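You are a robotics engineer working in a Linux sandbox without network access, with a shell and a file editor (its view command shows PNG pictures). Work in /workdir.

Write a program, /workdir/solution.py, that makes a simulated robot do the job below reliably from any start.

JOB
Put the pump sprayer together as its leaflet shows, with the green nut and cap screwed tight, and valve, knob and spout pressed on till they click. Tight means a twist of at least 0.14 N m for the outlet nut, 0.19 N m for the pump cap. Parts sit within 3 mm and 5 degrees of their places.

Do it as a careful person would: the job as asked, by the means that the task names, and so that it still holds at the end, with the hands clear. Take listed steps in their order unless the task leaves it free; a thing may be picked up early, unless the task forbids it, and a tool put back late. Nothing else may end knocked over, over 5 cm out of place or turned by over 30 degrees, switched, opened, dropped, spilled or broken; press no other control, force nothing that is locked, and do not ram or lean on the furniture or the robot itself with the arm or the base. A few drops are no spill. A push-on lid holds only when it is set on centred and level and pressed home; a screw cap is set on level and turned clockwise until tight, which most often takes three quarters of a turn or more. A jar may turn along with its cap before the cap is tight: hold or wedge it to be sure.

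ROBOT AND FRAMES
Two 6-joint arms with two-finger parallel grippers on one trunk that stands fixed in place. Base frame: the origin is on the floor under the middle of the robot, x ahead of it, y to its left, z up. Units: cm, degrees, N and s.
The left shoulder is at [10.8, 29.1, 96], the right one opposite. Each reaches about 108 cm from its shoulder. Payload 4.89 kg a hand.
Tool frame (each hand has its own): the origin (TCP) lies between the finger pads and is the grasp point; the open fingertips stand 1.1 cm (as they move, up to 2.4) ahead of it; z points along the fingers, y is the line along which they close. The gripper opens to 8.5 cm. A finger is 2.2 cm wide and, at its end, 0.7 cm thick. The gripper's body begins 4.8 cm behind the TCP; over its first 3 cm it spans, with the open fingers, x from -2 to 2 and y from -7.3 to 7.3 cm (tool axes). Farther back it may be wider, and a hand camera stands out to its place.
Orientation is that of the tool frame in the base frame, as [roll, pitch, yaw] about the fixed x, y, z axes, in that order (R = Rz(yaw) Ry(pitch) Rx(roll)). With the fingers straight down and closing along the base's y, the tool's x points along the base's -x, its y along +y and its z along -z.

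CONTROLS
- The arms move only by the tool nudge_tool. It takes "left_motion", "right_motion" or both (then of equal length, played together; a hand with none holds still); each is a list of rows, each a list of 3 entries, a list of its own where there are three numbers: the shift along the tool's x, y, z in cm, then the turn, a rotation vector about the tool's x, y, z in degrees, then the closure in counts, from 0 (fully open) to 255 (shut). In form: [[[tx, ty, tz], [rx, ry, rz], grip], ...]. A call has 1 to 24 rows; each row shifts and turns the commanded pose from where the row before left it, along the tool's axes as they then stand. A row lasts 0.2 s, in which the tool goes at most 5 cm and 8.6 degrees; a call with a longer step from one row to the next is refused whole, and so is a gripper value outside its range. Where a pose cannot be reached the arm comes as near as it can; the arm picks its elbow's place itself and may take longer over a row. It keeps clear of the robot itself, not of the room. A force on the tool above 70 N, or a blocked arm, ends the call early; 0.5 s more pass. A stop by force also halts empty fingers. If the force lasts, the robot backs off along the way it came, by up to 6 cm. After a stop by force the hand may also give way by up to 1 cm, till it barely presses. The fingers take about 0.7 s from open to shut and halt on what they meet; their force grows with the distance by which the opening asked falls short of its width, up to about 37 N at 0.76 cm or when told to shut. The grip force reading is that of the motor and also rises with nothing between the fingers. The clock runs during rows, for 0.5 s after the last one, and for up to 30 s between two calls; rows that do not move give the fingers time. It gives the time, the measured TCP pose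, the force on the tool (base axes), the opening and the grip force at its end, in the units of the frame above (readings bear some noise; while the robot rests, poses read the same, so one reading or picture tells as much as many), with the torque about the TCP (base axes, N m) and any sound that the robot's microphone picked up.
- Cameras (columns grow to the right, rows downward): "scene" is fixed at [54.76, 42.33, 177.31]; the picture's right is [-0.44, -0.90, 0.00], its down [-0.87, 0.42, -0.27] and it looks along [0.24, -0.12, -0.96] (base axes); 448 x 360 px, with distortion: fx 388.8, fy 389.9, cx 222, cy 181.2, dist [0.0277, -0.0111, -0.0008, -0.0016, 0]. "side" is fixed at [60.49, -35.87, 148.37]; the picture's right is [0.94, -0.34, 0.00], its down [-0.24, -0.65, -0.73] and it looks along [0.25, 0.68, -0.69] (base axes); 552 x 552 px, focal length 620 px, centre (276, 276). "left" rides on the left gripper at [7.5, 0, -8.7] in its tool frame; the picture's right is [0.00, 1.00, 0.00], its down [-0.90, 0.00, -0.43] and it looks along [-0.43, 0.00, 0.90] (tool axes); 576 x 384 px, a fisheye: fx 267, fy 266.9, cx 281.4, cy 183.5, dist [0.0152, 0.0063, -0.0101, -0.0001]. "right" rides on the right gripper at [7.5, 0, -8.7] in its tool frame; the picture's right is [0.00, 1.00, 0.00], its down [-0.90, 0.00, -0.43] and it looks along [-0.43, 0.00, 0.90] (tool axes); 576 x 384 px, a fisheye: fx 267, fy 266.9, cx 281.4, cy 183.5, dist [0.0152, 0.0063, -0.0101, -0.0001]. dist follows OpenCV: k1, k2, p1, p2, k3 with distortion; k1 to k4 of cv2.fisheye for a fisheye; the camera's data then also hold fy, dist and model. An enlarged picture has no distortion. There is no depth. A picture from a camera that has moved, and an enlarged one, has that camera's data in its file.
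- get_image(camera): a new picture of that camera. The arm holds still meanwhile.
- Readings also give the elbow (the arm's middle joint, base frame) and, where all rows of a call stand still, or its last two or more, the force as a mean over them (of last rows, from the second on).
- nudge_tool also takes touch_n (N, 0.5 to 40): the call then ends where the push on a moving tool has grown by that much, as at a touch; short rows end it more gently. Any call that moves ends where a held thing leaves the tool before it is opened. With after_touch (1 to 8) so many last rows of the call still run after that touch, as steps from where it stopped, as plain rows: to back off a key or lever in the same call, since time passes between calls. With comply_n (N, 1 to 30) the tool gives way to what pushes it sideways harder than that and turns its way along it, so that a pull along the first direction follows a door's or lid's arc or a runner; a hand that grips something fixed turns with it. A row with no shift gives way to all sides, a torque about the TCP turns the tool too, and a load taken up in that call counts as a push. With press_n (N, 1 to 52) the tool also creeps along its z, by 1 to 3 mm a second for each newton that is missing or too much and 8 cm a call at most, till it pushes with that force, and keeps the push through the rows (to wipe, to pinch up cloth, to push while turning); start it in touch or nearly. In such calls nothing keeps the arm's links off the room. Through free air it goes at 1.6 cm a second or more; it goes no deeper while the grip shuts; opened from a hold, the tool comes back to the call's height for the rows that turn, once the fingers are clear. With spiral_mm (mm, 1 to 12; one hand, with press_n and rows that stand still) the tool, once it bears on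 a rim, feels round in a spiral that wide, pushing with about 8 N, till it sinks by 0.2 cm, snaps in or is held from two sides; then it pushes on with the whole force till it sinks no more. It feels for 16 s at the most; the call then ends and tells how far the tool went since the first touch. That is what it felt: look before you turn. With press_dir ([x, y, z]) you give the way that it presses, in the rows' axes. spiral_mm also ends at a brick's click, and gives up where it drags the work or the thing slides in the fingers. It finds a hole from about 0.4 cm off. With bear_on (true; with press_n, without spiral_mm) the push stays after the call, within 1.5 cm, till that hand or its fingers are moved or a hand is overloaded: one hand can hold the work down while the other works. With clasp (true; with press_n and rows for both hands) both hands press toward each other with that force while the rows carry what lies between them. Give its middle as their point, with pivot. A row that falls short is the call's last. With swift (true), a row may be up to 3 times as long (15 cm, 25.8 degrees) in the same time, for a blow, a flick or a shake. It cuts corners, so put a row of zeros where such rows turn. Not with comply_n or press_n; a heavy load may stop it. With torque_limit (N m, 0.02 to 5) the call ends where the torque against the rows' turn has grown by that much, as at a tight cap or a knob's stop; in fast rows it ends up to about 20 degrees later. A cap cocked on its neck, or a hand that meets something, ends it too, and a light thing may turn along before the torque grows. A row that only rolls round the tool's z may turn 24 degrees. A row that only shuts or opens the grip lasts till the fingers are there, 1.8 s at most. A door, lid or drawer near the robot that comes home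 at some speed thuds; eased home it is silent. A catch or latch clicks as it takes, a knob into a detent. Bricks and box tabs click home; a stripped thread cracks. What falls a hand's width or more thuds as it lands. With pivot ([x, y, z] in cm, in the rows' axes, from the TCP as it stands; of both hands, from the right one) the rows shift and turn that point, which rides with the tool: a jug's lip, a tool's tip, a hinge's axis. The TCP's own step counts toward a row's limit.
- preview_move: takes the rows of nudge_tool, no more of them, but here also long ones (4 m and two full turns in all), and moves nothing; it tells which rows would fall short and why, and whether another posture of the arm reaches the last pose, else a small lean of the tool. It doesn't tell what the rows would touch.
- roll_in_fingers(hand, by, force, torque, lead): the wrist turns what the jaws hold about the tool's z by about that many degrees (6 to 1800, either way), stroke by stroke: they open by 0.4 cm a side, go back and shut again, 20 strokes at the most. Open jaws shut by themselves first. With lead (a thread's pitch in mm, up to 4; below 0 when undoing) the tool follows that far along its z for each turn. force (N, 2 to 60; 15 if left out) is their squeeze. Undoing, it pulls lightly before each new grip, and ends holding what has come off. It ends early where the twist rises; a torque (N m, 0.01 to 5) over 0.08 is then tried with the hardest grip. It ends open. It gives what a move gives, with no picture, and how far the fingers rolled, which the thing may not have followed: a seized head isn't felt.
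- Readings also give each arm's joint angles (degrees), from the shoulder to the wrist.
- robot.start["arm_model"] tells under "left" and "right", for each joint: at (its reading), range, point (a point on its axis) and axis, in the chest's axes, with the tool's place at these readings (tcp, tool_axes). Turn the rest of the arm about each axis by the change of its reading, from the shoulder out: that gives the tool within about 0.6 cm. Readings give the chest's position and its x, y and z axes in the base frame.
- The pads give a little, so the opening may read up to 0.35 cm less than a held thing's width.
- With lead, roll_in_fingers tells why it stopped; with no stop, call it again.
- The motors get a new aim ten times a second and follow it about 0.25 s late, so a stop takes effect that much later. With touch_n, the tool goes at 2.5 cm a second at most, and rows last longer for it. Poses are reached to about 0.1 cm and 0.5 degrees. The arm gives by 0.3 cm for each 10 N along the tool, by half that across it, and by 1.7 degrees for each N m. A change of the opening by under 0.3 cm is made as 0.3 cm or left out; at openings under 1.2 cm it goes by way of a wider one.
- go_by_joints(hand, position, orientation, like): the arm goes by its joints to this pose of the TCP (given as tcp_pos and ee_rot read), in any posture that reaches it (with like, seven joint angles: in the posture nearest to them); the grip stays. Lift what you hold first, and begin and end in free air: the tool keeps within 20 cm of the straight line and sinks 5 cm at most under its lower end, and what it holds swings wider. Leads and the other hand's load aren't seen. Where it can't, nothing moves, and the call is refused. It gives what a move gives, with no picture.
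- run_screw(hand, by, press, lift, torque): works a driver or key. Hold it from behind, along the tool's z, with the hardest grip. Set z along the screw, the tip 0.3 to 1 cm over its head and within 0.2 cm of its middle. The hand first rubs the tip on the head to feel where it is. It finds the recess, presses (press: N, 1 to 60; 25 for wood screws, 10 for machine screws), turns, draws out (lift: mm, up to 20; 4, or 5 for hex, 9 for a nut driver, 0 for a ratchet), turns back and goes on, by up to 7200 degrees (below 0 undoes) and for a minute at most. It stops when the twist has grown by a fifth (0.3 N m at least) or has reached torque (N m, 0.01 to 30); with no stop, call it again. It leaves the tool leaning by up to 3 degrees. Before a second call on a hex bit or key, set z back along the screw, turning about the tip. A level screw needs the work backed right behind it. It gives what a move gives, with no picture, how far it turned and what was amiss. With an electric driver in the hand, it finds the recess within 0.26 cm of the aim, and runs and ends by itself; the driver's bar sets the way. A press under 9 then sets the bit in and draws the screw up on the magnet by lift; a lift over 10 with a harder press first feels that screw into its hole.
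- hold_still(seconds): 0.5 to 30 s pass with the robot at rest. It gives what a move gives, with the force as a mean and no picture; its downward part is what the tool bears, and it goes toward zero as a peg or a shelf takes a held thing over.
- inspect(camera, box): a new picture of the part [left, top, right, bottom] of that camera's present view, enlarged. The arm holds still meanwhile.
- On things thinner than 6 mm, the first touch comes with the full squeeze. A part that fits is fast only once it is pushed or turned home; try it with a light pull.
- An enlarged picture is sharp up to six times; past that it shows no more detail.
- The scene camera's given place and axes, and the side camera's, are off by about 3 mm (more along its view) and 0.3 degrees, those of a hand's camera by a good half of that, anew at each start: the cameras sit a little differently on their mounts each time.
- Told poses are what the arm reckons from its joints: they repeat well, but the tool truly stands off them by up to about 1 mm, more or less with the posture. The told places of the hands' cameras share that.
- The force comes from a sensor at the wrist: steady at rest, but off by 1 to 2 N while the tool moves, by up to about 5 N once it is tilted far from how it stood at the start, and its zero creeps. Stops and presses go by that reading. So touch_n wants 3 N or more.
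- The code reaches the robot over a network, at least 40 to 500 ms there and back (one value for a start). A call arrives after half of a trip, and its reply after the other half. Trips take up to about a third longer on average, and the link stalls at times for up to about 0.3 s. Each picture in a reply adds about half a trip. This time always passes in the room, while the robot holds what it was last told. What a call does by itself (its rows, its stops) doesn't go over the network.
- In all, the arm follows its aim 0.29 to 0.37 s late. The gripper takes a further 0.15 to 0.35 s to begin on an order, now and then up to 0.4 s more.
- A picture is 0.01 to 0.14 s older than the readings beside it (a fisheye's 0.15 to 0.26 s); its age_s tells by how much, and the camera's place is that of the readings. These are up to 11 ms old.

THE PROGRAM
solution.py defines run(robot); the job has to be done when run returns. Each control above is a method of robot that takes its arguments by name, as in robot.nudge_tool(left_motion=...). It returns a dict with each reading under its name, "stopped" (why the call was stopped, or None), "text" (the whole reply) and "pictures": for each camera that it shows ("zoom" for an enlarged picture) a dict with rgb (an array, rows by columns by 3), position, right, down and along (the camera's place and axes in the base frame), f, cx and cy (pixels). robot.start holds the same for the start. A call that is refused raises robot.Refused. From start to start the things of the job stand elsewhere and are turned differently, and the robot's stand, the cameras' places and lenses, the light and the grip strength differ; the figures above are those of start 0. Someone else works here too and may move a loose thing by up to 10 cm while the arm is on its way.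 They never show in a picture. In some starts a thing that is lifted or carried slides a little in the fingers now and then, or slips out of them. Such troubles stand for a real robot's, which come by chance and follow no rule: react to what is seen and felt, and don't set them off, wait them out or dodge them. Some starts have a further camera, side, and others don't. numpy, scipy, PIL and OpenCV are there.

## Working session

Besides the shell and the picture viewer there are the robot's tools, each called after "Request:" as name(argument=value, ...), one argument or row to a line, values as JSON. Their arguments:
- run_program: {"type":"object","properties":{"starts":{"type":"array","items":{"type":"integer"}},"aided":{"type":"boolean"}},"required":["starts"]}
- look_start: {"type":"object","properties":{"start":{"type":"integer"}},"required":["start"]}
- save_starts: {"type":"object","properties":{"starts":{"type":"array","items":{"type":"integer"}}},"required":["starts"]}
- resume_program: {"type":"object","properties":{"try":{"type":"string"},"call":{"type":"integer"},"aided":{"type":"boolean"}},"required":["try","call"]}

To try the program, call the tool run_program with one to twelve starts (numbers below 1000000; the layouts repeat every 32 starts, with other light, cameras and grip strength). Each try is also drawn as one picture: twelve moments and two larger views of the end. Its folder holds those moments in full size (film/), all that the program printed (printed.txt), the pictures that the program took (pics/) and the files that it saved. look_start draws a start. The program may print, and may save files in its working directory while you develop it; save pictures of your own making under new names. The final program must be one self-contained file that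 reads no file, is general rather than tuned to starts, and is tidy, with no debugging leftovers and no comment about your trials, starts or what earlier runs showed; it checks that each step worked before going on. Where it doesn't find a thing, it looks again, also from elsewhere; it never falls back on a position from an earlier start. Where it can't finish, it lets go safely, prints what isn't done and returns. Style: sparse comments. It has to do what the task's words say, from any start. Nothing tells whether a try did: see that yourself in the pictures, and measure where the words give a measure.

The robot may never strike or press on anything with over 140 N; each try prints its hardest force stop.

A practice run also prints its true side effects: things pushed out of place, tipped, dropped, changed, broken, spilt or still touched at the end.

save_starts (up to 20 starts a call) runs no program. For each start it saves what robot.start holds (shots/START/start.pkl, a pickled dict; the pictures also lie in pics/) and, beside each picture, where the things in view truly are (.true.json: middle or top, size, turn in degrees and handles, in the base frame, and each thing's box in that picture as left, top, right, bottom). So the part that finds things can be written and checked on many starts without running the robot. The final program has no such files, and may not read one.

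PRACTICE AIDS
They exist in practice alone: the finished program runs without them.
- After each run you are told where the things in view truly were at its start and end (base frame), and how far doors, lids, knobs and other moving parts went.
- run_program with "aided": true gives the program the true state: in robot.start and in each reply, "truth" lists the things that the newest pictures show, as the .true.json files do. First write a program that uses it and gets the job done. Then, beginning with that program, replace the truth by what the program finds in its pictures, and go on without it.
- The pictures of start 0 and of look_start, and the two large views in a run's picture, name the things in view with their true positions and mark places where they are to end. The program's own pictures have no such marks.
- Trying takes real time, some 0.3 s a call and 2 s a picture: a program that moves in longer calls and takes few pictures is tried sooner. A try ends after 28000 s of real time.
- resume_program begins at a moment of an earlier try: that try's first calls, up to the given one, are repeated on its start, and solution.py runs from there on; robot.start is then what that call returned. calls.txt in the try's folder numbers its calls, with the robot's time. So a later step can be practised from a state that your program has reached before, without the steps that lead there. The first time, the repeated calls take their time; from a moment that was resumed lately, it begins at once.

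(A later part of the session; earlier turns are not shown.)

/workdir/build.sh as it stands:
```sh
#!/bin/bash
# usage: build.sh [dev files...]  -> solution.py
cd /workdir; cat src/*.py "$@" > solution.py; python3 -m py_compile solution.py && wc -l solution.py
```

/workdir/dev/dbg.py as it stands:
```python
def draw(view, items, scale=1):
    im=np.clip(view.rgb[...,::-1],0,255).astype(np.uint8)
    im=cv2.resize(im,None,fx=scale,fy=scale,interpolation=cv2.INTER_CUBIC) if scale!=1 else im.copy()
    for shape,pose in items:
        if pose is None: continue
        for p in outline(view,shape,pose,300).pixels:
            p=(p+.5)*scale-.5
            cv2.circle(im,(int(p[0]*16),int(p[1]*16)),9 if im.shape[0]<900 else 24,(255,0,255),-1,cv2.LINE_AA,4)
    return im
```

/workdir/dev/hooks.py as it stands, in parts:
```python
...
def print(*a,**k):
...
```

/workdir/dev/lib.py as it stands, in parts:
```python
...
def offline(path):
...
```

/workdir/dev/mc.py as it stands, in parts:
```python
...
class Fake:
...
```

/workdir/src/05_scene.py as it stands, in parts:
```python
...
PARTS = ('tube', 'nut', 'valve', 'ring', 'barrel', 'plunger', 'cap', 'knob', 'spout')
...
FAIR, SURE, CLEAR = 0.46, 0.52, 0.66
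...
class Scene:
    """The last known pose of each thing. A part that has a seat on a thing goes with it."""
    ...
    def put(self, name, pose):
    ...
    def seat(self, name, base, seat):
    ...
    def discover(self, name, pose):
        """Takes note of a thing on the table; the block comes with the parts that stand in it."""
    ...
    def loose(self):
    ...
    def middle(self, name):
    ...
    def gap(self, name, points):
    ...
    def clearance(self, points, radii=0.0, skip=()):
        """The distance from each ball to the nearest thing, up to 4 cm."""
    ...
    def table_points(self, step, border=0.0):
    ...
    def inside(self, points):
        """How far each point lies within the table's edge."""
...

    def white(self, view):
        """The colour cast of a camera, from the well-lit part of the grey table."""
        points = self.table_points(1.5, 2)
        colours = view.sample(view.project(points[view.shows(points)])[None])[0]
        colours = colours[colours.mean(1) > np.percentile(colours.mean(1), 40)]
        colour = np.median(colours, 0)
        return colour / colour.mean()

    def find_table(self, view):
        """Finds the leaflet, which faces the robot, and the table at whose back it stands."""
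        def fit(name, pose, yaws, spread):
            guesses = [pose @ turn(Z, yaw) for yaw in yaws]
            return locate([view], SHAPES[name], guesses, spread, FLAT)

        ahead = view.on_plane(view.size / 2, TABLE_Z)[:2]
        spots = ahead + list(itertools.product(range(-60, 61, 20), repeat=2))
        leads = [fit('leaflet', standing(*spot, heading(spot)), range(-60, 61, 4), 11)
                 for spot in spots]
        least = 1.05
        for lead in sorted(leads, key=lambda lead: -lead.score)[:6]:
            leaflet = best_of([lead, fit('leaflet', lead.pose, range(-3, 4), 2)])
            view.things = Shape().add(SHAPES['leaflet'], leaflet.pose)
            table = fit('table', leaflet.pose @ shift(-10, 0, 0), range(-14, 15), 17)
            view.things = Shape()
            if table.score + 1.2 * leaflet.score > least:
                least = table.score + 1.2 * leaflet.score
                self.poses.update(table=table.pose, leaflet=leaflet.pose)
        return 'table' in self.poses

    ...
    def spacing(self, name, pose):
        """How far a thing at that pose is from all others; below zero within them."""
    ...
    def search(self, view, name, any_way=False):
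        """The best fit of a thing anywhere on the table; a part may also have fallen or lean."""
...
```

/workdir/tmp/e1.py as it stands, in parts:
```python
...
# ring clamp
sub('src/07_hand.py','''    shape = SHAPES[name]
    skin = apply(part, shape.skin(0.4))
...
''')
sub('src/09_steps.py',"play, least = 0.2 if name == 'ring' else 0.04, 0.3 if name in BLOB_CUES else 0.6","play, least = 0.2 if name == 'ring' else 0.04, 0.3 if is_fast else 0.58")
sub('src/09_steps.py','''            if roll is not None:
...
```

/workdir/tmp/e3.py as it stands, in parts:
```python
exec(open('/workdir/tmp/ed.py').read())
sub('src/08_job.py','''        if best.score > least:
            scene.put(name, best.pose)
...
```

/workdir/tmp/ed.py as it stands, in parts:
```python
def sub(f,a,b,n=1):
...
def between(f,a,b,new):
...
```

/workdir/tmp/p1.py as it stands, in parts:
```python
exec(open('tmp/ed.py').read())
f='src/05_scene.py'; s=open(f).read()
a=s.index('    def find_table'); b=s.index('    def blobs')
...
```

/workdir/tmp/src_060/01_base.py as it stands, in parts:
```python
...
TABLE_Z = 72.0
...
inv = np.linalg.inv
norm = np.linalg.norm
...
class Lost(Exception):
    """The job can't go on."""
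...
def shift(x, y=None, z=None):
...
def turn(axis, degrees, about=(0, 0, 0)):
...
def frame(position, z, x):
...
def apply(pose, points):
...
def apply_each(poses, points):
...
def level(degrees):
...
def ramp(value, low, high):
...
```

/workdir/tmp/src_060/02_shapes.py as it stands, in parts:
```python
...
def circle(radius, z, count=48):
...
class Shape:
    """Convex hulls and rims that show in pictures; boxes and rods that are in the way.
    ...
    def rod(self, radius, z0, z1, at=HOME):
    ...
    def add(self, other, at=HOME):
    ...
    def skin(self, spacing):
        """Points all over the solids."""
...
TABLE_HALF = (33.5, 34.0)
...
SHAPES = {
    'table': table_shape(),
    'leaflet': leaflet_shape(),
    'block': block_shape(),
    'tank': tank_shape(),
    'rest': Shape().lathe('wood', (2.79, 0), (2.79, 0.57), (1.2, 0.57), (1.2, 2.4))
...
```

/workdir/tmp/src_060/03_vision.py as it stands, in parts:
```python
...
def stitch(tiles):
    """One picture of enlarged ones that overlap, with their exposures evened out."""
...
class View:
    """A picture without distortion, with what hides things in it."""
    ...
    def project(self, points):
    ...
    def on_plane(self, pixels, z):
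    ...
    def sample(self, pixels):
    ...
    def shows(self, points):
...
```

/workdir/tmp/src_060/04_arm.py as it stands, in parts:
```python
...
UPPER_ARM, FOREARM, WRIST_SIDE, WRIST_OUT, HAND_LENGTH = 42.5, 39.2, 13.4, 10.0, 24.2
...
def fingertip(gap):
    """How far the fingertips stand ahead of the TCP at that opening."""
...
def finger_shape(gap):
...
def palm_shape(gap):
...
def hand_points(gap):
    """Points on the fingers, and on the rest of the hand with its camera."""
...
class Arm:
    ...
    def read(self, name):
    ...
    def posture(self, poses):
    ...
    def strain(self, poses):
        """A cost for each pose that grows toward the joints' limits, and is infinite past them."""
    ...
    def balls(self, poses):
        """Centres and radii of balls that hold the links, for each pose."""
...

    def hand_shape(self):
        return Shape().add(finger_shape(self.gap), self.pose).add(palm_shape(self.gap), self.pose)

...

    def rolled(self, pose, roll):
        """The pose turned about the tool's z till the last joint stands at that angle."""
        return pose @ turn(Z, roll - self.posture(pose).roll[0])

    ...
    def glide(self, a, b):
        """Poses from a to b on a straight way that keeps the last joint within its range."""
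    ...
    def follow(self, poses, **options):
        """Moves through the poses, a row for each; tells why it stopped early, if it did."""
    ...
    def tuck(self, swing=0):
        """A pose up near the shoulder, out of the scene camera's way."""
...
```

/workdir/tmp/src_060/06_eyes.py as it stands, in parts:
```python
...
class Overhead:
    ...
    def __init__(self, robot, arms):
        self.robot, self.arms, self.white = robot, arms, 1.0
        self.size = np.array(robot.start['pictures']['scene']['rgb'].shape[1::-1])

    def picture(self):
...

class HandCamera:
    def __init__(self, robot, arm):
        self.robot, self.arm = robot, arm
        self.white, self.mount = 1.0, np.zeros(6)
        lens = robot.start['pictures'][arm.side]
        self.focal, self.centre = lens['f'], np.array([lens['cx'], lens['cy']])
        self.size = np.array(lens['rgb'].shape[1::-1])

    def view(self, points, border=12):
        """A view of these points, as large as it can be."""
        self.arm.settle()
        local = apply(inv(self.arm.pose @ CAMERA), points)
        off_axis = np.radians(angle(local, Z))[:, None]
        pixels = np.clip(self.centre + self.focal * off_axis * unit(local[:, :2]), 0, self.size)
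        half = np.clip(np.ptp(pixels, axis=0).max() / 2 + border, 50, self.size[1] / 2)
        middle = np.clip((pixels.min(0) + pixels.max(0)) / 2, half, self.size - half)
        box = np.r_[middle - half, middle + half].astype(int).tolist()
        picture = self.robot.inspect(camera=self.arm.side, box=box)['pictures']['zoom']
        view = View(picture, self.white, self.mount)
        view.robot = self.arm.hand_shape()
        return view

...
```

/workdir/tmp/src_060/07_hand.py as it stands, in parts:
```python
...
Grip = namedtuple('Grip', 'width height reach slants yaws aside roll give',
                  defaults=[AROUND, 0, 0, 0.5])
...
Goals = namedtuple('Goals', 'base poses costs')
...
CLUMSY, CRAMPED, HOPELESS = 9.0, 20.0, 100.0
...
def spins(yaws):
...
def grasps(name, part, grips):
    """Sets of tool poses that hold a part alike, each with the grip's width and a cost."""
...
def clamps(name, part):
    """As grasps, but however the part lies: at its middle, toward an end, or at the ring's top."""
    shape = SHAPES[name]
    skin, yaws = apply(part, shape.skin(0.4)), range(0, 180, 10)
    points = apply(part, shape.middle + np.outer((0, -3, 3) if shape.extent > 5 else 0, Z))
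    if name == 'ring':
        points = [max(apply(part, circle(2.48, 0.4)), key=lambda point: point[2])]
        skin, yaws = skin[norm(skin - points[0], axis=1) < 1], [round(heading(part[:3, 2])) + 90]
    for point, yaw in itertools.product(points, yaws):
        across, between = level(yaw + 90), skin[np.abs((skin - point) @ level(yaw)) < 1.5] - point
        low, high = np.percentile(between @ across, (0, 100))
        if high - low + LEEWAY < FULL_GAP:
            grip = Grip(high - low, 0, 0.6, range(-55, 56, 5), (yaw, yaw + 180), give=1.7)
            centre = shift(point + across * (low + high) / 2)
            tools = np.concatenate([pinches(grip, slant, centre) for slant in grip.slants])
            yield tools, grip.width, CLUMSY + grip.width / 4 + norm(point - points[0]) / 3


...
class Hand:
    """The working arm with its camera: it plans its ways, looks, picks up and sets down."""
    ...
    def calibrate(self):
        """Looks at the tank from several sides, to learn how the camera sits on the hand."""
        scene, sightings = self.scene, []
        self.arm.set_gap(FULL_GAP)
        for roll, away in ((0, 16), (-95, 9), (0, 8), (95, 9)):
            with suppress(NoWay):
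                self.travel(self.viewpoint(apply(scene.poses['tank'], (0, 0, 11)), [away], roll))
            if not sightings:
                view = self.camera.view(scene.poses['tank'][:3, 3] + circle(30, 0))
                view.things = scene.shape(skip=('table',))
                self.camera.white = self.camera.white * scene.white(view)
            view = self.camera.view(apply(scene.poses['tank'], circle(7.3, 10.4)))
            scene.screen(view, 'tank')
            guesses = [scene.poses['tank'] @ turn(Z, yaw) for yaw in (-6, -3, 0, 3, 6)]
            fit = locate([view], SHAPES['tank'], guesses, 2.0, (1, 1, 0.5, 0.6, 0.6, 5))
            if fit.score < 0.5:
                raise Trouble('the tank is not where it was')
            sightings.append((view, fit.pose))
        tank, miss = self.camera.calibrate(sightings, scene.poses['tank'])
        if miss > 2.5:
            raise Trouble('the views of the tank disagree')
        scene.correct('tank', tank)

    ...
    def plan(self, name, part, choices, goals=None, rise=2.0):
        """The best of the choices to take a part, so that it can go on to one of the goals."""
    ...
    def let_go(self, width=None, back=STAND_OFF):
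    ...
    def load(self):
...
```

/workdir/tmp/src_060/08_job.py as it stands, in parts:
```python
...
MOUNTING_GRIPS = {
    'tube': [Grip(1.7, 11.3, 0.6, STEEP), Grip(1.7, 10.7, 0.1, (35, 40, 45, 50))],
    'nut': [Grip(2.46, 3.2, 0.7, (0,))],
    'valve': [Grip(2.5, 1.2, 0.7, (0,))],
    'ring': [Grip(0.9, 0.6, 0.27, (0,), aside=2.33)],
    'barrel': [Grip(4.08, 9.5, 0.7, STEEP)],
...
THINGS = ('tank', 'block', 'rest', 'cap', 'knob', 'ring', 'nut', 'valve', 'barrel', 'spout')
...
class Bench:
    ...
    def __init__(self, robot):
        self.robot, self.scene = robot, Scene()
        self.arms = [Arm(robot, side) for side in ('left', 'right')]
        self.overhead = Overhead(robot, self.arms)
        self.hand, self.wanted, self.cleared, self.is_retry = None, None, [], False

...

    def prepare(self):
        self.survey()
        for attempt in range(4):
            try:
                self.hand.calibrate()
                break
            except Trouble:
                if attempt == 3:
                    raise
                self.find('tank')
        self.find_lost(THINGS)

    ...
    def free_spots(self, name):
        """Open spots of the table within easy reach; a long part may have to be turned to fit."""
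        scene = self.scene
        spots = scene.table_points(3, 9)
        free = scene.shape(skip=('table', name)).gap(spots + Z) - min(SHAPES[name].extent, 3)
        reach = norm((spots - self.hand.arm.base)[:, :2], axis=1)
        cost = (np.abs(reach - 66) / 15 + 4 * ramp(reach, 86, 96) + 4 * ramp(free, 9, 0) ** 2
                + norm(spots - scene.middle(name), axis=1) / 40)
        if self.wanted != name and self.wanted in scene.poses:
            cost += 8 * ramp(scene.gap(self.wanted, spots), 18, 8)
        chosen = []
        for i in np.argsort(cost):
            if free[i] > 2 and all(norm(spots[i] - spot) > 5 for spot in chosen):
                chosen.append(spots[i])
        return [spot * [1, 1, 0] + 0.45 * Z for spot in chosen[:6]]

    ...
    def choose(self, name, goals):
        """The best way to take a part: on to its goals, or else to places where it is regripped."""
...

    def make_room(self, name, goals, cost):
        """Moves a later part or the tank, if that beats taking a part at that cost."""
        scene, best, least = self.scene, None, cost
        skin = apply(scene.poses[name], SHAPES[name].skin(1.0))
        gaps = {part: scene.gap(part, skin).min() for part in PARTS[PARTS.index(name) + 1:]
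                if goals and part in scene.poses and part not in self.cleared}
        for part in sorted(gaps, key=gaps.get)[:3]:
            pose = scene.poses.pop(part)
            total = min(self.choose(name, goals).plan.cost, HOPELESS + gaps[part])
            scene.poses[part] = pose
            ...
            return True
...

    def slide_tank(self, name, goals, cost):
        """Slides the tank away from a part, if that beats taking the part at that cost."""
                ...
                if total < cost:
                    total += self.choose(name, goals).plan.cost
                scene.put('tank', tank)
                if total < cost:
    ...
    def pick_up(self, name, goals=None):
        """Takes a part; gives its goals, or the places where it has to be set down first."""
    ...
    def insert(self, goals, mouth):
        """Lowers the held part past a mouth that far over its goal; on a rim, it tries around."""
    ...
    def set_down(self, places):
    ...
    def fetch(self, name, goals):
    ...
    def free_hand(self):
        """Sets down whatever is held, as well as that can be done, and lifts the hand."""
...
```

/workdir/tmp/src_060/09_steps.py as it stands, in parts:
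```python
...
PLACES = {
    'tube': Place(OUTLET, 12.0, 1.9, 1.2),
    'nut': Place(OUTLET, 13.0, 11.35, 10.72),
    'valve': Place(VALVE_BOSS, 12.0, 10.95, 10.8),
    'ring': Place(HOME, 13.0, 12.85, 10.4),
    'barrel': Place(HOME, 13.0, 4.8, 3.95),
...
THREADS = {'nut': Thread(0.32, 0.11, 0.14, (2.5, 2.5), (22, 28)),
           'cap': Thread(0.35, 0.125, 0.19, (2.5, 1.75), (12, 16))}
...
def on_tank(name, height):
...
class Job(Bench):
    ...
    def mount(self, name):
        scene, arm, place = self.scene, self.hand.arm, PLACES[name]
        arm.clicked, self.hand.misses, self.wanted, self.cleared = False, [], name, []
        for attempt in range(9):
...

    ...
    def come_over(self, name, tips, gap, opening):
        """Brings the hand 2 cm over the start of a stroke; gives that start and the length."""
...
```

View /workdir/tmp/t.jpg

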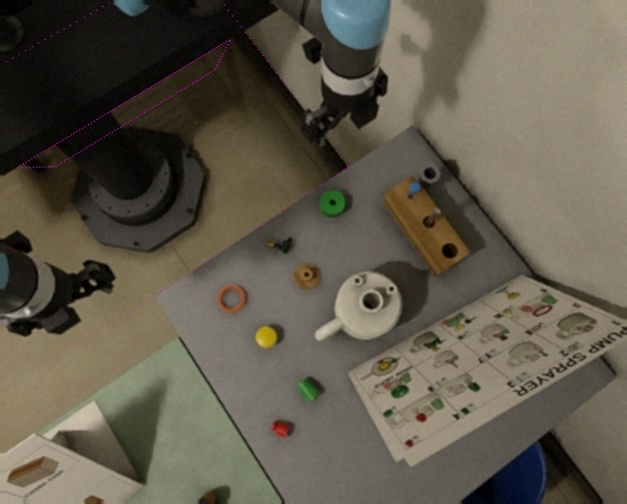

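```bash
cd /workdir && cat > tmp/n1.py <<'EOF'
exec(open('dev/lib.py').read())
j,h,sc=offline('runs/040_start42/state_tube.pkl')
for k in('barrel','spout'): sc.poses.pop(k)
part=sc.poses['nut']; arm=h.arm
rows=[]
for yaw in range(0,360,10):
  for slant in range(0,80,5):
   for up in (0,.6):
    g=Grip(3.5,0,.6,(slant,),(yaw,),give=9)
    tip=fingertip(g.width)
    t=(shift(sc.middle('nut')+up*Z)@spins((yaw,))@turn(Y,180+slant)@shift(0,0,g.reach-tip))
    s=arm.strain(t)[0]
    if np.isfinite(s):
        fingers,palm=(apply_each(t,p) for p in hand_points(4.5))
        c,r=arm.balls(t); b=sc.clearance(c,r)[0]
        rows.append((yaw,slant,up,s,arm.posture(t).bend[0],arm.posture(t).roll[0],fingers[...,2].min()-72,sc.clearance(fingers,skip=('nut','table')).min(),sc.clearance(palm,skip=('nut',)).min(),b.min(),b.argmin(), arm.strain(shift(0,0,2.5)@t)[0]))
print(len(rows))
for r in rows:
    if r[8]>0 and r[9]>-1.5 and r[2]==0: print('yaw %d slant %d up %.1f strain %.1f bend %.0f roll %.0f tipz %.1f fing %.1f palm %.1f balls %.1f #%d up %.1f'%r)
print([a.base for a in j.arms])
EOF
python3 tmp/n1.py; grep -A12 "took nut" runs/040_start42/log.txt | head -30 | cut -c1-150
```

```text
30
[array([ 5.99, 42.  , 96.01]), array([  5.99, -42.  ,  96.01])]
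#87 t204 took nut 4.03 4.630892301597379 35.9 [2.4 1.2 0.8]
#90 t208   fit v0090_18_nut 0.53 d [-0.09 -0.27 -0.04] r [-0.1  7.3  0.1]
#90 t208   fit v0090_19_nut 0.52 d [-0.08 -0.36 -0.05] r [ 0.  8. -0.]
#93 t212   fit v0093_20_nut 0.51 d [ 0.   -0.11 -0.02] r [0.  1.3 0. ]
#93 t212   fit v0093_21_nut 0.51 d [-0.05  0.04 -0.03] r [ 0.  15.9  0. ]
#94 t214 lower from [-10.74  -7.71   3.8 ] truth@94 [76.6, 31.7, 75.6] tilt 99 yaw -146.0
   #95 t216 nudge_tool: row 7 (left hand): touch  
#95 t216 lowered to [-10.74  -7.68   1.73] [0.9 0.6 0.7]
#97 t219 plan nut 4.45 up  tilt 50 roll -147 cpu 0.8
#101 t227   fit v0101_22_nut 0.34 d [-0.13  0.22 -0.  ] r [ -0.   -0.  -10.3]
#101 t227   fit v0101_23_nut 0.74 d [-0.07  0.18 -0.01] r [  0.2  -0.2 157. ]
#101 t227 plan nut 4.63 up  tilt 41 roll -117 cpu 0.6
#104 t232   fit v0104_24_nut 0.75 d [0.04 0.05 0.  ] r [ 0.  0. -0.]
--
#108 t240 took nut 2.81 2.9 36.2 [3.8 1.4 0.9]
#111 t247   fit v0111_25_nut 0.80 d [-0.1  -0.02  0.26] r [ 0.2  0.9 -0.3]
#112 t248 lower from [-12.48  -6.72   2.32] truth@112 [76.5, 31.0, 76.4] tilt 0 yaw 87.0
   #113 t251 nudge_tool: row 8 (left hand): touch  
#113 t251 lowered to [-12.43  -6.7   -0.02] [4.6 1.3 2.1]
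#115 t254 plan nut 1.18 mount  tilt 0 roll 17 cpu 0.1
#119 t261   fit v0119_26_nut 0.02 d [-1.02 -0.04  0.  ] r [-0. -0. -0.]
#119 t261   fit v0119_27_nut none
#119 t261 PRINT STUDY nut
#129 t283   EXAMINE 5s v0129_28_nut 0.19 d [-3.17 -0.27  3.77] r [-134.5   82.5   28.3]
#129 t283    at [73.1  30.8  77.73] tilt 152 truth@129 [70.5, 35.5, 74.0] tilt 0 yaw 87.0
#129 t283 PRINT FIND nut
#131 t290   SEARCH 0.8s v0131_31_nut 0.77 d [0. 0. 0.] r [0. 0. 0.]
--
#145 t324 took nut 2.48 2.46 35.6 [ 1.   0.  -0.5]
#148 t328   fit v0148_35_nut 0.77 d [ 0.04 -0.   -0.15] r [ 0.1 -0.6 -0. ]
```

```bash
cd /workdir && sed -i 's/if r\[8\]>0 and r\[9\]>-1.5 and r\[2\]==0:/if r[2]==0:/' tmp/n1.py; python3 tmp/n1.py; python3 - <<'EOF'
import pickle
s=pickle.load(open('/workdir/shots/10/start.pkl','rb'))
print(s['arm_model']['left'])
EOF
```

```text
30
yaw 130 slant 50 up 0.0 strain 2.5 bend 11 roll -144 tipz 0.3 fing 2.8 palm 2.6 balls -6.2 #8 up 2.0
yaw 130 slant 55 up 0.0 strain 2.3 bend 13 roll -147 tipz 0.3 fing 2.8 palm 2.2 balls -6.9 #7 up 1.8
yaw 140 slant 40 up 0.0 strain 2.7 bend 11 roll -151 tipz 0.4 fing 2.9 palm 3.2 balls -3.9 #8 up 2.3
yaw 140 slant 45 up 0.0 strain 1.8 bend 19 roll -153 tipz 0.3 fing 3.0 palm 2.9 balls -5.5 #8 up 1.6
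yaw 140 slant 50 up 0.0 strain 1.5 bend 23 roll -154 tipz 0.3 fing 3.0 palm 2.6 balls -6.5 #8 up 1.3
yaw 140 slant 55 up 0.0 strain 1.4 bend 24 roll -156 tipz 0.3 fing 3.1 palm 2.2 balls -7.3 #8 up 1.2
yaw 140 slant 60 up 0.0 strain 1.5 bend 23 roll -159 tipz 0.3 fing 3.2 palm 1.8 balls -8.4 #8 up 1.3
yaw 140 slant 65 up 0.0 strain 1.9 bend 19 roll -162 tipz 0.3 fing 3.2 palm 0.8 balls -8.2 #8 up 1.5
yaw 140 slant 70 up 0.0 strain 2.9 bend 11 roll -165 tipz 0.3 fing 3.3 palm -0.2 balls -7.7 #8 up 2.1
yaw 150 slant 40 up 0.0 strain 2.0 bend 18 roll -161 tipz 0.4 fing 3.2 palm 3.2 balls -3.0 #8 up 1.8
yaw 150 slant 45 up 0.0 strain 1.5 bend 24 roll -162 tipz 0.3 fing 3.3 palm 2.9 balls -4.2 #8 up 1.4
yaw 150 slant 50 up 0.0 strain 1.3 bend 28 roll -164 tipz 0.3 fing 3.3 palm 2.6 balls -6.5 #8 up 1.2
yaw 150 slant 55 up 0.0 strain 1.3 bend 29 roll -165 tipz 0.3 fing 3.4 palm 2.2 balls -7.0 #8 up 1.2
yaw 190 slant 55 up 0.0 strain 2.9 bend 11 roll 165 tipz 0.3 fing 4.0 palm 2.2 balls -1.5 #7 up 2.3
[array([ 5.99, 42.  , 96.01]), array([  5.99, -42.  ,  96.01])]
{'at': [-22.96, -27.99, 0.0, 116.4, 88.39, 89.99, -22.98], 'range': [[-170.0, 170.0], [-95.0, 112.0], [0.0, 0.0], [2.0, 164.0], [-66.0, 273.0], [-170.0, 170.0], [-175.0, 175.0]], 'point': [[6.0, 42.0, 0.0], [11.38, 29.29, 0.0], [11.38, 29.29, 0.0], [-12.09, 33.57, 37.53], [23.99, 48.86, 38.62], [28.94, 37.17, 38.62], [38.15, 41.07, 28.62]], 'axis': [[0.0, 0.0, -1.0], [-0.3901, 0.9208, 0.0], [0.0, 0.0, 0.0], [-0.3901, 0.9208, 0.0], [0.3901, -0.9208, 0.0], [0.9208, 0.3901, -0.0002], [0.0001, 0.0002, 1.0]], 'slides': [False, False, False, False, False, False, False], 'tcp': [38.14, 41.06, 14.41], 'tool_axes': [[-1.0, 0.0003, 0.0001], [0.0003, 1.0, -0.0002], [-0.0001, -0.0002, -1.0]]}
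```

```bash
cd /workdir && cat > tmp/n2.py <<'EOF'
exec(open('dev/lib.py').read())
j,h,sc=offline('runs/040_start42/state_tube.pkl')
for k in('barrel','spout'): sc.poses.pop(k)
part=sc.poses['nut']; arm=h.arm
print('slant '+' '.join('%11d'%s for s in range(30,66,5)))
for yaw in range(-40,25,5):
  row=[]
  for slant in range(30,66,5):
    g=Grip(3.5,0,.6,(slant,),(yaw,),give=9)
    tip=fingertip(g.width)
    t=(shift(sc.middle('nut'))@spins((yaw,))@turn(Y,180-slant)@shift(0,0,g.reach-tip))
    fingers,palm=(apply_each(t,p) for p in hand_points(4.5))
    c,r=arm.balls(t); b=sc.clearance(c,r)[0]
    row.append('%2.0f %4.1f %3.1f'%(arm.posture(t).bend[0],b.min(),max(-.9,sc.clearance(palm,skip=('nut',)).min())))
  print('%5d '%yaw+'|'.join(row))
for d in ((0,0),(.3,0),(.6,0),(0,.4),(0,-.4)):
    j,h,sc=offline('runs/040_start42/state_tube.pkl')
    sc.put('nut',shift(*d,0)@sc.poses['nut']); sc.put('barrel',shift(-10,2.3,0)@sc.poses['barrel']); sc.put('spout',shift(-22,-2.8,0)@sc.poses['spout']); j.wanted='nut'
    goals = Goals('tank', on_tank('nut', 11.35)[None], np.zeros(1))
    c=j.choose('nut',goals); print(d,c.plan.cost)
    sc.poses.pop('barrel'); c=j.choose('nut',goals); print('  no barrel',c.plan.cost)
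EOF
python3 tmp/n2.py
```

```text
slant          30          35          40          45          50          55          60          65
  -40  0  0.3 3.8| 0 -1.9 3.5|11 -3.9 2.7|19 -5.5 1.5|23 -6.5 0.3|24 -7.3 -0.9|23 -8.4 -0.9|19 -8.2 -0.9
  -35  0  0.4 3.8| 0 -1.6 3.5|16 -3.5 2.7|22 -4.7 1.5|26 -6.3 0.3|27 -7.6 -0.9|26 -7.8 -0.9|23 -7.7 -0.9
  -30  0  0.4 3.8| 0 -1.5 3.5|18 -3.0 2.7|24 -4.2 1.5|28 -6.5 0.3|29 -7.0 -0.9|29 -6.9 -0.9|26 -6.8 -0.9
  -25  0  0.5 3.8| 6 -1.3 3.5|20 -2.8 2.7|26 -4.3 1.5|29 -6.0 0.3|30 -5.8 -0.9|30 -5.7 -0.9|28 -5.7 -0.9
  -20  0  0.7 3.8| 8 -1.0 3.5|20 -2.2 2.7|26 -3.8 1.5|29 -4.7 0.3|31 -4.5 -0.9|30 -4.4 -0.9|29 -5.4 -0.9
  -15  0  1.1 3.8| 7 -0.4 3.5|20 -1.5 2.7|26 -2.9 1.5|29 -3.4 0.3|30 -3.2 -0.9|30 -3.5 -0.9|28 -5.8 -0.9
  -10  0  1.6 3.8| 2  0.3 3.5|18 -0.6 2.7|24 -1.7 1.5|28 -2.0 0.3|29 -1.8 -0.9|29 -4.1 -0.9|27 -6.0 -0.9
   -5  0  2.3 3.8| 0  1.1 3.5|16  0.3 2.7|22 -0.5 1.5|26 -0.6 0.3|27 -1.8 -0.9|26 -4.2 -0.9|24 -6.6 -0.9
    0  0  3.0 3.8| 0  2.1 3.5|11  1.4 2.7|19  0.8 1.5|22  0.6 0.3|24 -1.7 -0.9|23 -4.1 -0.9|20 -6.5 -0.9
    5  0  3.8 3.8| 0  3.1 3.5| 0  2.5 2.7|14  2.1 1.5|18  0.7 0.3|19 -1.6 -0.9|17 -3.9 -0.9|13 -5.8 -0.9
   10  0  4.0 3.8| 0  4.0 3.5| 0  3.7 2.7| 0  3.1 1.5|10  0.8 0.3|11 -1.5 -0.9| 7 -3.9 -0.9| 0 -6.4 -0.9
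   15  0  4.0 3.8| 0  4.0 3.5| 0  4.0 2.7| 0  3.3 1.5| 0  1.0 0.3| 0 -1.4 -0.9| 0 -3.8 -0.9| 0 -6.3 -0.9
   20  0  4.0 3.8| 0  4.0 3.5| 0  4.0 2.7| 0  3.5 1.5| 0  1.2 0.3| 0 -1.1 -0.9| 0 -3.6 -0.9| 0 -6.1 -0.9
(0, 0) inf
  no barrel 38.47538175371813
(0.3, 0) inf
  no barrel 40.345266656431384
(0.6, 0) inf
  no barrel 42.16266731732543
(0, 0.4) inf
  no barrel 17.89858322739545
(0, -0.4) inf
  no barrel 17.757160641503695
```

```bash
cd /workdir && cat dev/mc.py; ls runs/*/state_cal.pkl | sed 's/.*start\([0-9]*\).*/\1/' | awk '{print $1%32}' | sort -n | uniq | tr '\n' ' '
```

```text
exec(open('/workdir/dev/lib.py').read())
import re, random, multiprocessing as mp
class Fake:
    class Refused(Exception): pass
    def __init__(s,rb): s.r=dict(rb.start,t=0,stopped=None,left_force=[0,0,0],right_force=[0,0,0]); s.width=2.3; s.n=0
    def hold_still(s,**k): return dict(s.r)
    def nudge_tool(s,**k):
        side='left' if 'left_motion' in k else 'right'; s.n+=1
        p=pose_of(s.r[side+'_tcp_pos'],Rotation.from_euler('xyz',s.r[side+'_ee_rot'],degrees=True).as_matrix())
        for t,r,g in k[side+'_motion']: p=p@pose_of(t,Rotation.from_rotvec(r,degrees=True).as_matrix())
        s.r.update({side+'_tcp_pos':p[:3,3],side+'_ee_rot':Rotation.from_matrix(p[:3,:3]).as_euler('xyz',degrees=True),side+'_finger_gap':s.width if g==255 else 8.5*(1-g/255)})
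        return dict(s.r)
_take=Hand.take; EV=[]
def take(s,name,plan,rise,exact):
    s.arm.robot.width=plan.width; EV.append('%s%s%.1f'%(name[:2],'' if exact else '*',plan.width)); _take(s,name,plan,rise,exact); s.arm.robot.width=plan.width
Hand.take=take
def lower(s,depth):
    s.arm.lift(-min(depth,SHAPES[s.held].lowest(s.arm.pose@s.hold)-TABLE_Z),4); s.check(); return s.foot[2]
Hand.lower=lower; Hand.view_of=lambda s,*a: None; Hand.see_hold=lambda s,*a: s.check() or True
Bench.sight=lambda s,*a,**k: True; Bench.study=lambda s,n: None
Bench.insert=lambda s,g,m: s.hand.centre_over(s.hover(g,m+1.5))
_lay=Bench.lay_aside
def lay(s):
    name=s.hand.held; lose=s.scene.lose; s.scene.lose=lambda n,p: None; EV.append('aside')
    try: _lay(s)
    finally: del s.scene.lose
    s.scene.put(name,settled(name,s.scene.poses[name]))
Bench.lay_aside=lay
_sl=Bench.slide_tank
def sl(s,*a):
    s.robot.width=2.3; r=_sl(s,*a)
    if r: EV.append('slide')
    return r
Bench.slide_tank=sl
STATES={}
for f in sorted(glob.glob('/workdir/runs/04[3-9]*/state_knob.pkl')+glob.glob('/workdir/runs/05*/state_knob.pkl')):
    d=os.path.dirname(f)
    if os.path.exists(d+'/state_cal.pkl'): STATES[int(re.search(r'start(\d+)',f).group(1))%32]=d
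def setup(seed):
    r=random.Random(seed); lay=r.choice(sorted(STATES)); name=r.choice(PARTS+('nut','valve','spout','spout'))
    j,h,sc=offline('%s/state_%s.pkl'%(STATES[lay],(('cal',)+PARTS)[PARTS.index(name)]))
    j.robot=fk=Fake(j.robot)
    for a in j.arms: a.robot=fk; a.reading=dict(fk.r)
    home=sc.whereabouts(name); tank=sc.poses['tank'][:3,3]; sc.lose(name,home); j.wanted=name
    sts={round(angle(s[:3,2],Z))+(name=='spout')*(s[2,1]>0):s for s in stances(name,360,False)+stances(name,360,True) if not(name=='plunger' and s[2,2]>.9)}
    mode=r.random()
    for _ in range(999):
        if mode<0.6: c=home+(tank-home)*r.random()*(mode>0.3)+np.array([r.gauss(0,4.5),r.gauss(0,4.5),0])
        else: c=tank+r.uniform(7,24)*level(r.uniform(0,360))
        pose=shift(c[0],c[1],0)@turn(Z,r.uniform(0,360))@r.choice(list(sts.values()))
        if sc.spacing(name,pose)>0.05 and sc.inside(apply(pose,SHAPES[name].corners)).min()>0: break
    sc.put(name,pose)
    return lay,name,j
def one(seed):
    del EV[:]; lay,name,j=setup(seed); sc=j.scene; t=time.process_time(); place=PLACES[name]; pose=sc.poses[name]
    skin=apply(pose,SHAPES[name].skin(0.5)); loc=apply(inv(sc.poses['table']),sc.middle(name))
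    near_=' '.join('%s:%.1f'%(k,sc.gap(k,skin).min()) for k in sc.poses if k not in(name,'table') and k not in sc.seats and sc.gap(k,skin).min()<3.5)
    info='%d L%d %s tilt %d at %.0f,%.0f rho %.0f %s'%(seed,lay,name,angle(pose[:3,2],Z),loc[0],loc[1],norm((sc.middle(name)-j.hand.arm.base)[:2]),near_)
    goals=Goals('tank', on_tank(name, place.loose)[None], np.zeros(1)); err=None
    for attempt in range(3):
        try:
            j.fetch(name,goals); j.insert(goals,place.mouth-place.loose); err=None; break
        except Trouble as e:
            err=str(e); EV.append('T:'+err[-22:])
            if 'no room to take' in err: break
            j.free_hand()
        except Exception as e:
            import traceback; err=traceback.format_exc()[-400:]; break
    return seed,err,info,list(EV),time.process_time()-t
if __name__=='__main__':
    seeds=eval(sys.argv[1]); n=0; bad=0
    with mp.Pool(2) as P:
        for seed,err,info,ev,t in P.imap(one,seeds):
            n+=1; bad+=bool(err)
            if err or len(sys.argv)>2 or any(e.startswith('T:') for e in ev) or len(ev)>5: print('FAIL' if err else 'ok  ',info,'|',' '.join(ev)[:110],'' if not err or len(err)<60 else err,flush=True)
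    print(n,'bad',bad)
0 1 2 3 4 5 6 7 8 9 10 11 12 13 14 15 16 17 18 19 20 21 22 23 24 25 26 27 28 29 30 31 
```

```bash
cd /workdir && cat > tmp/p2.py <<'EOF'
exec(open('tmp/ed.py').read())
sub('src/05_scene.py',"""                 for spot in spots]
        least = 1.05""","""                 for spot in spots if norm(spot) > 2 * TABLE_HALF[0]]
        least = 1.05""")
between('src/05_scene.py','    def white(self, view):','    def find_table','''    def balance(self, view):
        """Takes the colour cast out of a view, by the well-lit part of the grey table; gives it."""
        points = self.table_points(1.5, 2)
        colours = view.sample(view.project(points[view.shows(points)])[None])[0]
        colour = np.median(colours[colours.mean(1) > np.percentile(colours.mean(1), 40)], 0)
        white = colour / colour.mean()
        view.rgb, view.cache = view.rgb / white, {}
        return white

''')
sub('src/07_hand.py','self.camera.white * scene.white(view)','self.camera.white * scene.balance(view)')
between('src/06_eyes.py','        self.size = np.array(robot.start','class HandCamera','''        first = View(robot.start['pictures']['scene'])
        self.size, self.target = first.size, first.on_plane(first.size / 2, TABLE_Z)

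    def view(self):
        tile, tiles = np.round(self.size / 2.8), []
        for cell in sorted(itertools.product((0, 0.5, 1), repeat=2), key=lambda c: -c.count(0.5)):
            corner = np.round((self.size - tile) * cell)
            box = np.r_[corner, corner + tile].astype(int).tolist()
            tiles.append(self.robot.inspect(camera='scene', box=box)['pictures']['zoom'])
        view = View(stitch(tiles), self.white)
        for arm in self.arms:
            view.robot.add(arm.shape(arm.pose))
        return view


''')
between('src/04_arm.py','    def hand_shape(self):','    def rolled','''    def hand_shape(self, pose):
        return Shape().add(finger_shape(self.gap), pose).add(palm_shape(self.gap), pose)

    def shape(self, pose):
        shape = self.hand_shape(pose)
        centres, radii = self.balls(pose)
        for centre, radius in zip(centres[0], 0.75 * radii):
            shape.rod(radius, -radius, radius, shift(centre))
        return shape

''')
sub('src/06_eyes.py','self.arm.hand_shape()','self.arm.hand_shape(self.arm.pose)')
s=open('src/04_arm.py').read().rstrip('\n')+'''

    def peer(self, point):
        """The tucked pose with the hand swung up toward a point."""
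        centre = self.tuck()[:3, 3] + HAND_LENGTH * Z
        return self.rolled(frame(centre, point - centre, X) @ shift(0, 0, HAND_LENGTH), 0)
'''
open('src/04_arm.py','w').write(s)
between('src/08_job.py','        self.hand, self.wanted, self.cleared','    def prepare','''        self.hand, self.is_retry = None, False
        self.cleared, self.reserved = [], Shape()

    def overviews(self):
        """Views of the whole table: from above, and from the hands if that shows no tank."""
        for swing in (0, 25, -15):
            for arm in self.arms:
                arm.follow(arm.glide(arm.aim, arm.tuck(swing)))
            yield self.overhead, self.overhead.view()
        for arm in self.arms:
            if 'tank' not in self.scene.poses:
                camera, target = HandCamera(self.robot, arm), self.overhead.target
                arm.follow(arm.glide(arm.aim, arm.peer(target)))
                view = camera.view(target + circle(60, 0))
                arm.follow(arm.glide(arm.aim, arm.tuck()))
                yield camera, view

    def survey(self):
        for tries, (camera, view) in enumerate(self.overviews()):
            if 'tank' not in self.scene.poses:
                self.scene = scene = Scene()
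                if not scene.find_table(view):
                    continue
                camera.white = camera.white * scene.balance(view)
            for name in THINGS:
                if name not in scene.poses:
                    fit = scene.search(view, name, any_way=name == 'spout' or tries > 0)
                    if fit.score > SURE:
                        scene.discover(name, fit.pose)
            if all(name in scene.poses for name in THINGS):
                break
        if 'tank' not in scene.poses:
            raise Lost('the tank is not to be found')
        arm = min(self.arms, key=lambda arm: norm(arm.base - scene.middle('tank')))
        self.hand = Hand(self.robot, arm, scene)

''')
sub('src/08_job.py',"""        if self.wanted != name and self.wanted in scene.poses:
            cost += 8 * ramp(scene.gap(self.wanted, spots), 18, 8)
""","""        if name in self.cleared:
            cost += 8 * ramp(self.reserved.gap(spots + 2 * SHAPES[name].extent * Z), 12, 3)
""")
between('src/08_job.py','    def make_room','    def slide_tank','''    def plan_without(self, parts, name, goals):
        """The plan to take a part if those others weren't there."""
        poses = {part: self.scene.poses.pop(part) for part in parts}
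        plan = self.choose(name, goals).plan
        self.scene.poses.update(poses)
        return plan

    def make_room(self, name, goals, cost):
        """Moves a later part or the tank, if that beats taking a part at that cost."""
        scene, best, least = self.scene, None, cost
        later = [part for part in PARTS[PARTS.index(name) + 1:]
                 if goals and part in scene.poses and self.cleared.count(part) < 2]
        ideal = self.plan_without(later, name, goals)
        if ideal.cost > CRAMPED and self.slide_tank(name, goals, ideal.cost, later):
            return True
        if goals:
            self.reserved = Shape().rod(SHAPES[name].extent + 3, 0, 12, shift(scene.middle(name)))
        if goals and ideal.tool is not None:
            self.reserved.add(self.hand.arm.shape(ideal.tool))
        gaps = {part: self.reserved.gap(apply(scene.poses[part], SHAPES[part].skin(1.0))).min()
                for part in later}
        for part in sorted((part for part in later if gaps[part] < 8), key=gaps.get)[:3]:
            total = min(self.plan_without([part], name, goals).cost, HOPELESS + 4 * gaps[part])
            if total < least and (total < CRAMPED or gaps[part] < 4):
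                total += self.choose(part, None).plan.cost
                if total < least:
                    best, least = part, total
        if least > CRAMPED > ideal.cost and self.slide_tank(name, goals, least):
            return True
        if best:
            self.cleared.append(best)
            self.set_down(self.pick_up(best))
        return bool(best)

''')
sub('src/08_job.py','def slide_tank(self, name, goals, cost):','def slide_tank(self, name, goals, cost, ignored=()):')
sub('src/08_job.py','total += self.choose(name, goals).plan.cost\n                scene.put','total += self.plan_without(ignored, name, goals).cost\n                scene.put')
sub('src/09_steps.py',"arm.clicked, self.hand.misses, self.wanted, self.cleared = False, [], name, []","arm.clicked, self.hand.misses, self.cleared = False, [], []")
sub('src/07_hand.py',"range(0, 180, 10)","range(0, 180, 6)")
EOF
cp -r src tmp/src_a; python3 tmp/p2.py; grep -n "wanted\|\.white\|\.shape()" src/*.py dev/*.py | cut -c1-150
```

```text
src/06_eyes.py:9:        self.robot, self.arms, self.white = robot, arms, 1.0
src/06_eyes.py:19:        view = View(stitch(tiles), self.white)
src/06_eyes.py:28:        self.white, self.mount = 1.0, np.zeros(6)
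src/06_eyes.py:43:        view = View(picture, self.white, self.mount)
src/07_hand.py:249:                self.camera.white = self.camera.white * scene.balance(view)
src/08_job.py:76:                camera.white = camera.white * scene.balance(view)
dev/hooks.py:65:    st=dict(n=PX.n,scene=dict(job.scene.__dict__),white=job.overhead.white,side=h.arm.side,cam=(h.camera.white,h.camera.mount),tag=tag
dev/hooks.py:79:    job.overhead.white=st['white']
dev/hooks.py:80:    job.hand=h=Hand(PX,job.arms[st['side']=='right'],job.scene); h.camera.white,h.camera.mount=st['cam']; h.held,h.hold,h.width=st['he
dev/mc.py:44:    home=sc.whereabouts(name); tank=sc.poses['tank'][:3,3]; sc.lose(name,home); j.wanted=name
dev/pano.py:8:        r=R(); r.start=d['start']; a=Arm(r,side); a.reading=rd; rob.add(a.shape())
```

```bash
cd /workdir && sed -i 's/; j.wanted=name//; s/^Bench.sight=lambda s,\*a,\*\*k: True; Bench.study=lambda s,n: None/&; Bench.find_lost=lambda s,n: None/' dev/mc.py && cat > dev/mc2.py <<'EOF'
exec(open('/workdir/dev/mc.py').read().split("if __name__")[0])
CAL={}
for f in sorted(glob.glob('/workdir/runs/0[3-9]*/state_cal.pkl')): CAL.setdefault(int(re.search(r'start(\d+)',f).group(1))%32,[]).append(f)
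def job(arg):
    seed,upto,move=arg
    del EV[:]; r=random.Random(seed); lay=seed%32; t=time.process_time()
    j,h,sc=offline(CAL[lay][-1]); j.robot=fk=Fake(j.robot)
    for a in j.arms: a.robot=fk; a.reading=dict(fk.r)
    for k in list(sc.poses):
        if k not in sc.seats:
            s=.5 if k=='leaflet' else .2; p=sc.poses[k]
            sc.put(k,shift(r.gauss(0,s),r.gauss(0,s),0)@turn(Z,r.gauss(0,1.5)*(k not in('table','leaflet')),p[:3,3])@p)
    info='%d L%d'%(seed,lay); err=None; moved=r.choice(sc.loose()) if move else None
    for name in PARTS[:upto]:
        place=PLACES[name]; goals=Goals('tank', on_tank(name, place.loose)[None], np.zeros(1)); h.misses=[]; j.cleared=[]
        if name==moved:
            for _ in range(200):
                p=shift(r.uniform(5,10)*level(r.uniform(0,360)))@sc.poses[name]
                if sc.spacing(name,p)>1.5 and sc.inside(apply(p,SHAPES[name].corners)).min()>3: sc.put(name,p); break
            loc=apply(inv(sc.poses['table']),sc.middle(name)); info+=' %s to %.0f,%.0f rho %.0f'%(name,loc[0],loc[1],norm((sc.middle(name)-h.arm.base)[:2]))
        for attempt in range(3):
            try:
                j.fetch(name,goals); j.insert(goals,place.mouth-place.loose); h.let_go(); sc.seat(name,'tank',on_tank(name,place.home)); err=None
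                if name in THREADS:
                    w=MOUNTING_GRIPS[name][0].width; j.come_over(name,place.home+THREADS[name].grasps[1],w,w+.7)
                    sc.put('tank',sc.poses['tank']@turn(Z,-r.uniform(0,15)))
                break
            except Trouble as e:
                err=name+': '+str(e); EV.append('T:'+err[-22:])
                if 'no room to take' in err: break
                j.free_hand()
            except Exception as e:
                import traceback; err=traceback.format_exc()[-400:]; break
        if err: break
    return seed,err,info,list(EV),time.process_time()-t
if __name__=='__main__':
    args=eval(sys.argv[1]); n=0; bad=0
    with mp.Pool(2) as P:
        for seed,err,info,ev,t in P.imap(job,args):
            n+=1; bad+=bool(err)
            if err or len(sys.argv)>2 or any(e.startswith('T:') or e in('slide','aside') for e in ev) or len(ev)>15: print('FAIL' if err else 'ok  ',info,'|',' '.join(ev)[:130],'%.0fs'%t,'' if not err or len(err)<60 else err,flush=True)
    print(n,'bad',bad)
EOF
time OMP_NUM_THREADS=1 python3 dev/mc2.py "[(10+32*i,2,False) for i in range(12)]" v
```

```text
multiprocessing.pool.RemoteTraceback: 
"""
Traceback (most recent call last):
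  File "/workdir/dev/mc2.py", line 7, in job
    j,h,sc=offline(CAL[lay][-1]); j.robot=fk=Fake(j.robot)
           ~~~~~~~^^^^^^^^^^^^^^
  File "<string>", line 13, in offline
  File "/workdir/src/08_job.py", line 52, in __init__
    self.overhead = Overhead(robot, self.arms)
                    ~~~~~~~~^^^^^^^^^^^^^^^^^^
  File "/workdir/src/06_eyes.py", line 10, in __init__
    first = View(robot.start['pictures']['scene'])
  File "/workdir/src/03_vision.py", line 60, in __init__
    self.told = frame(picture['position'], picture['along'], np.array(picture['right']))
                      ~~~~~~~^^^^^^^^^^^^
KeyError: 'position'
"""

The above exception was the direct cause of the following exception:

Traceback (most recent call last):
  File "/workdir/dev/mc2.py", line 39, in <module>
    for seed,err,info,ev,t in P.imap(job,args):
                              ~~~~~~^^^^^^^^^^
KeyError: 'position'

real	0m0.542s
user	0m0.387s
sys	0m0.097s
```

```bash
cd /workdir && cat > tmp/p3.py <<'EOF'
exec(open('tmp/ed.py').read())
sub('src/06_eyes.py',"""        first = View(robot.start['pictures']['scene'])
        self.size, self.target = first.size, first.on_plane(first.size / 2, TABLE_Z)
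""","""        self.size = np.array(robot.start['pictures']['scene']['rgb'].shape[1::-1])
""")
sub('src/08_job.py',"""            yield self.overhead, self.overhead.view()
        for arm in self.arms:
            if 'tank' not in self.scene.poses:
                camera, target = HandCamera(self.robot, arm), self.overhead.target
""","""            view = self.overhead.view()
            yield self.overhead, view
        target = view.on_plane(view.size / 2, TABLE_Z)
        for arm in self.arms:
            if 'tank' not in self.scene.poses:
                camera = HandCamera(self.robot, arm)
""")
EOF
python3 tmp/p3.py; time OMP_NUM_THREADS=1 python3 dev/mc2.py "[(10+32*i,2,False) for i in range(12)]" v
```

```text
ok   10 L10 | tu1.7 slide ba4.1 nu*4.8 nu2.9 nu2.5 52s 
ok   42 L10 | tu1.7 slide ba4.1 nu*4.8 nu2.9 nu2.5 51s 
ok   74 L10 | tu1.7 slide ba4.1 nu*4.8 nu2.9 nu2.5 55s 
ok   106 L10 | tu1.7 ba3.0 nu*4.5 nu2.9 nu2.5 38s 
ok   138 L10 | tu1.7 ba3.0 nu*4.6 nu2.9 nu2.5 38s 
ok   170 L10 | tu1.7 ba3.0 nu*4.4 nu2.9 nu2.5 38s 
ok   202 L10 | tu1.7 ba3.0 nu*4.5 nu2.9 nu2.5 39s 
ok   234 L10 | tu1.7 ba4.1 nu*4.5 nu2.9 nu2.5 35s 
ok   266 L10 | tu1.7 ba3.0 nu*4.5 nu2.9 nu2.5 38s 
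ok   298 L10 | tu1.7 slide ba4.1 nu*4.7 nu2.9 nu2.5 60s 
ok   330 L10 | tu1.7 ba3.0 nu*4.7 nu2.9 nu2.5 53s 
ok   362 L10 | tu1.7 ba3.0 nu*4.6 nu2.9 nu2.5 38s 
12 bad 0
real	4m40.711s
user	8m52.905s
sys	0m1.318s
```

```bash
cd /workdir && ./build.sh dev/hooks.py dev/e0.py && (OMP_NUM_THREADS=1 nohup nice -n 19 python3 dev/mc2.py "[(1000+i,9,True) for i in range(96)]" > tmp/mc2.txt 2>&1 &)
```

```text
2497 solution.py
```

Request:
run_program(
  starts=[330,331],
)

```text
start 330: the program ran to its end; ended at 953 s after 555 calls; force stops 0; side effects: none; picture: runs/062_start330/film.png
truly, at the start (base frame, cm): sprayer tank middle [91.6, 38.2, 78.5], turned 3.0 degrees; suction tube middle [84.1, 53.9, 79.1], turned -83.0 degrees; sealing ring middle [84.9, 4.8, 72.4], turned 121.0 degrees; pump barrel middle [98.5, 17.3, 76.9], turned 158.0 degrees; pump plunger middle [90.6, 54.7, 80.0], turned -83.0 degrees; outlet nut middle [106.5, 11.0, 73.4], turned -160.0 degrees; safety valve middle [76.9, 39.5, 73.2], turned -59.0 degrees; pump cap middle [81.4, 13.1, 73.5], turned 91.0 degrees; pump knob middle [71.8, 23.4, 73.5], turned 69.0 degrees; spray spout middle [98.8, 7.8, 72.9], turned 123.0 degrees
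truly, at the end (base frame, cm): sprayer tank middle [91.5, 37.8, 78.5], turned -26.0 degrees; suction tube middle [84.6, 41.2, 79.1], turned -153.0 degrees; sealing ring middle [88.7, 39.2, 82.8], turned 112.0 degrees; pump barrel middle [88.7, 39.2, 80.9], turned 67.0 degrees; pump plunger middle [88.7, 39.1, 83.6], turned -126.0 degrees; outlet nut middle [84.6, 41.1, 84.7], turned 124.0 degrees; safety valve middle [86.8, 35.0, 84.4], turned 74.0 degrees; pump cap middle [88.8, 39.1, 84.9], turned 75.0 degrees; pump knob middle [88.7, 39.1, 90.6], turned 83.0 degrees; spray spout middle [83.4, 41.7, 87.4], turned -26.0 degrees
real cpu 149

start 331: the program ran to its end; ended at 709 s after 397 calls; force stops 0; side effects: none; picture: runs/062_start331/film.png
truly, at the start (base frame, cm): sprayer tank middle [75.7, 40.5, 78.5], turned -35.0 degrees; suction tube middle [65.3, 56.4, 79.1], turned -93.0 degrees; sealing ring middle [58.7, 20.7, 72.4], turned 12.0 degrees; pump barrel middle [89.1, 55.3, 76.9], turned -58.0 degrees; pump plunger middle [71.8, 56.1, 80.0], turned -93.0 degrees; outlet nut middle [79.6, 8.1, 73.4], turned -46.0 degrees; safety valve middle [75.5, 19.7, 73.2], turned 36.0 degrees; pump cap middle [87.9, 16.2, 73.5], turned -59.0 degrees; pump knob middle [82.0, 25.4, 73.5], turned 125.0 degrees; spray spout middle [61.8, 37.7, 72.9], turned -99.0 degrees; parts block middle [71.6, 56.1, 75.7], turned -93.0 degrees; spout rest middle [67.2, 29.3, 73.2], turned -90.0 degrees
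truly, at the end (base frame, cm): sprayer tank middle [87.5, 45.6, 78.5], turned -27.0 degrees; suction tube middle [80.6, 49.0, 79.1], turned -152.0 degrees; sealing ring middle [83.0, 42.6, 82.8], turned 31.0 degrees; pump barrel middle [89.1, 55.3, 76.9], turned -58.0 degrees; pump plunger middle [71.8, 56.1, 80.0], turned -93.0 degrees; outlet nut middle [80.7, 49.1, 84.7], turned -67.0 degrees; safety valve middle [82.7, 42.9, 84.4], turned -129.0 degrees; pump cap middle [87.9, 16.2, 73.5], turned -59.0 degrees; pump knob middle [82.0, 25.4, 73.5], turned 125.0 degrees; spray spout middle [61.8, 37.7, 72.9], turned -99.0 degrees
#393 Not mounted: ring, barrel, plunger, cap, knob, spout. The reason: there is no room to take the ring.
real cpu 127
```

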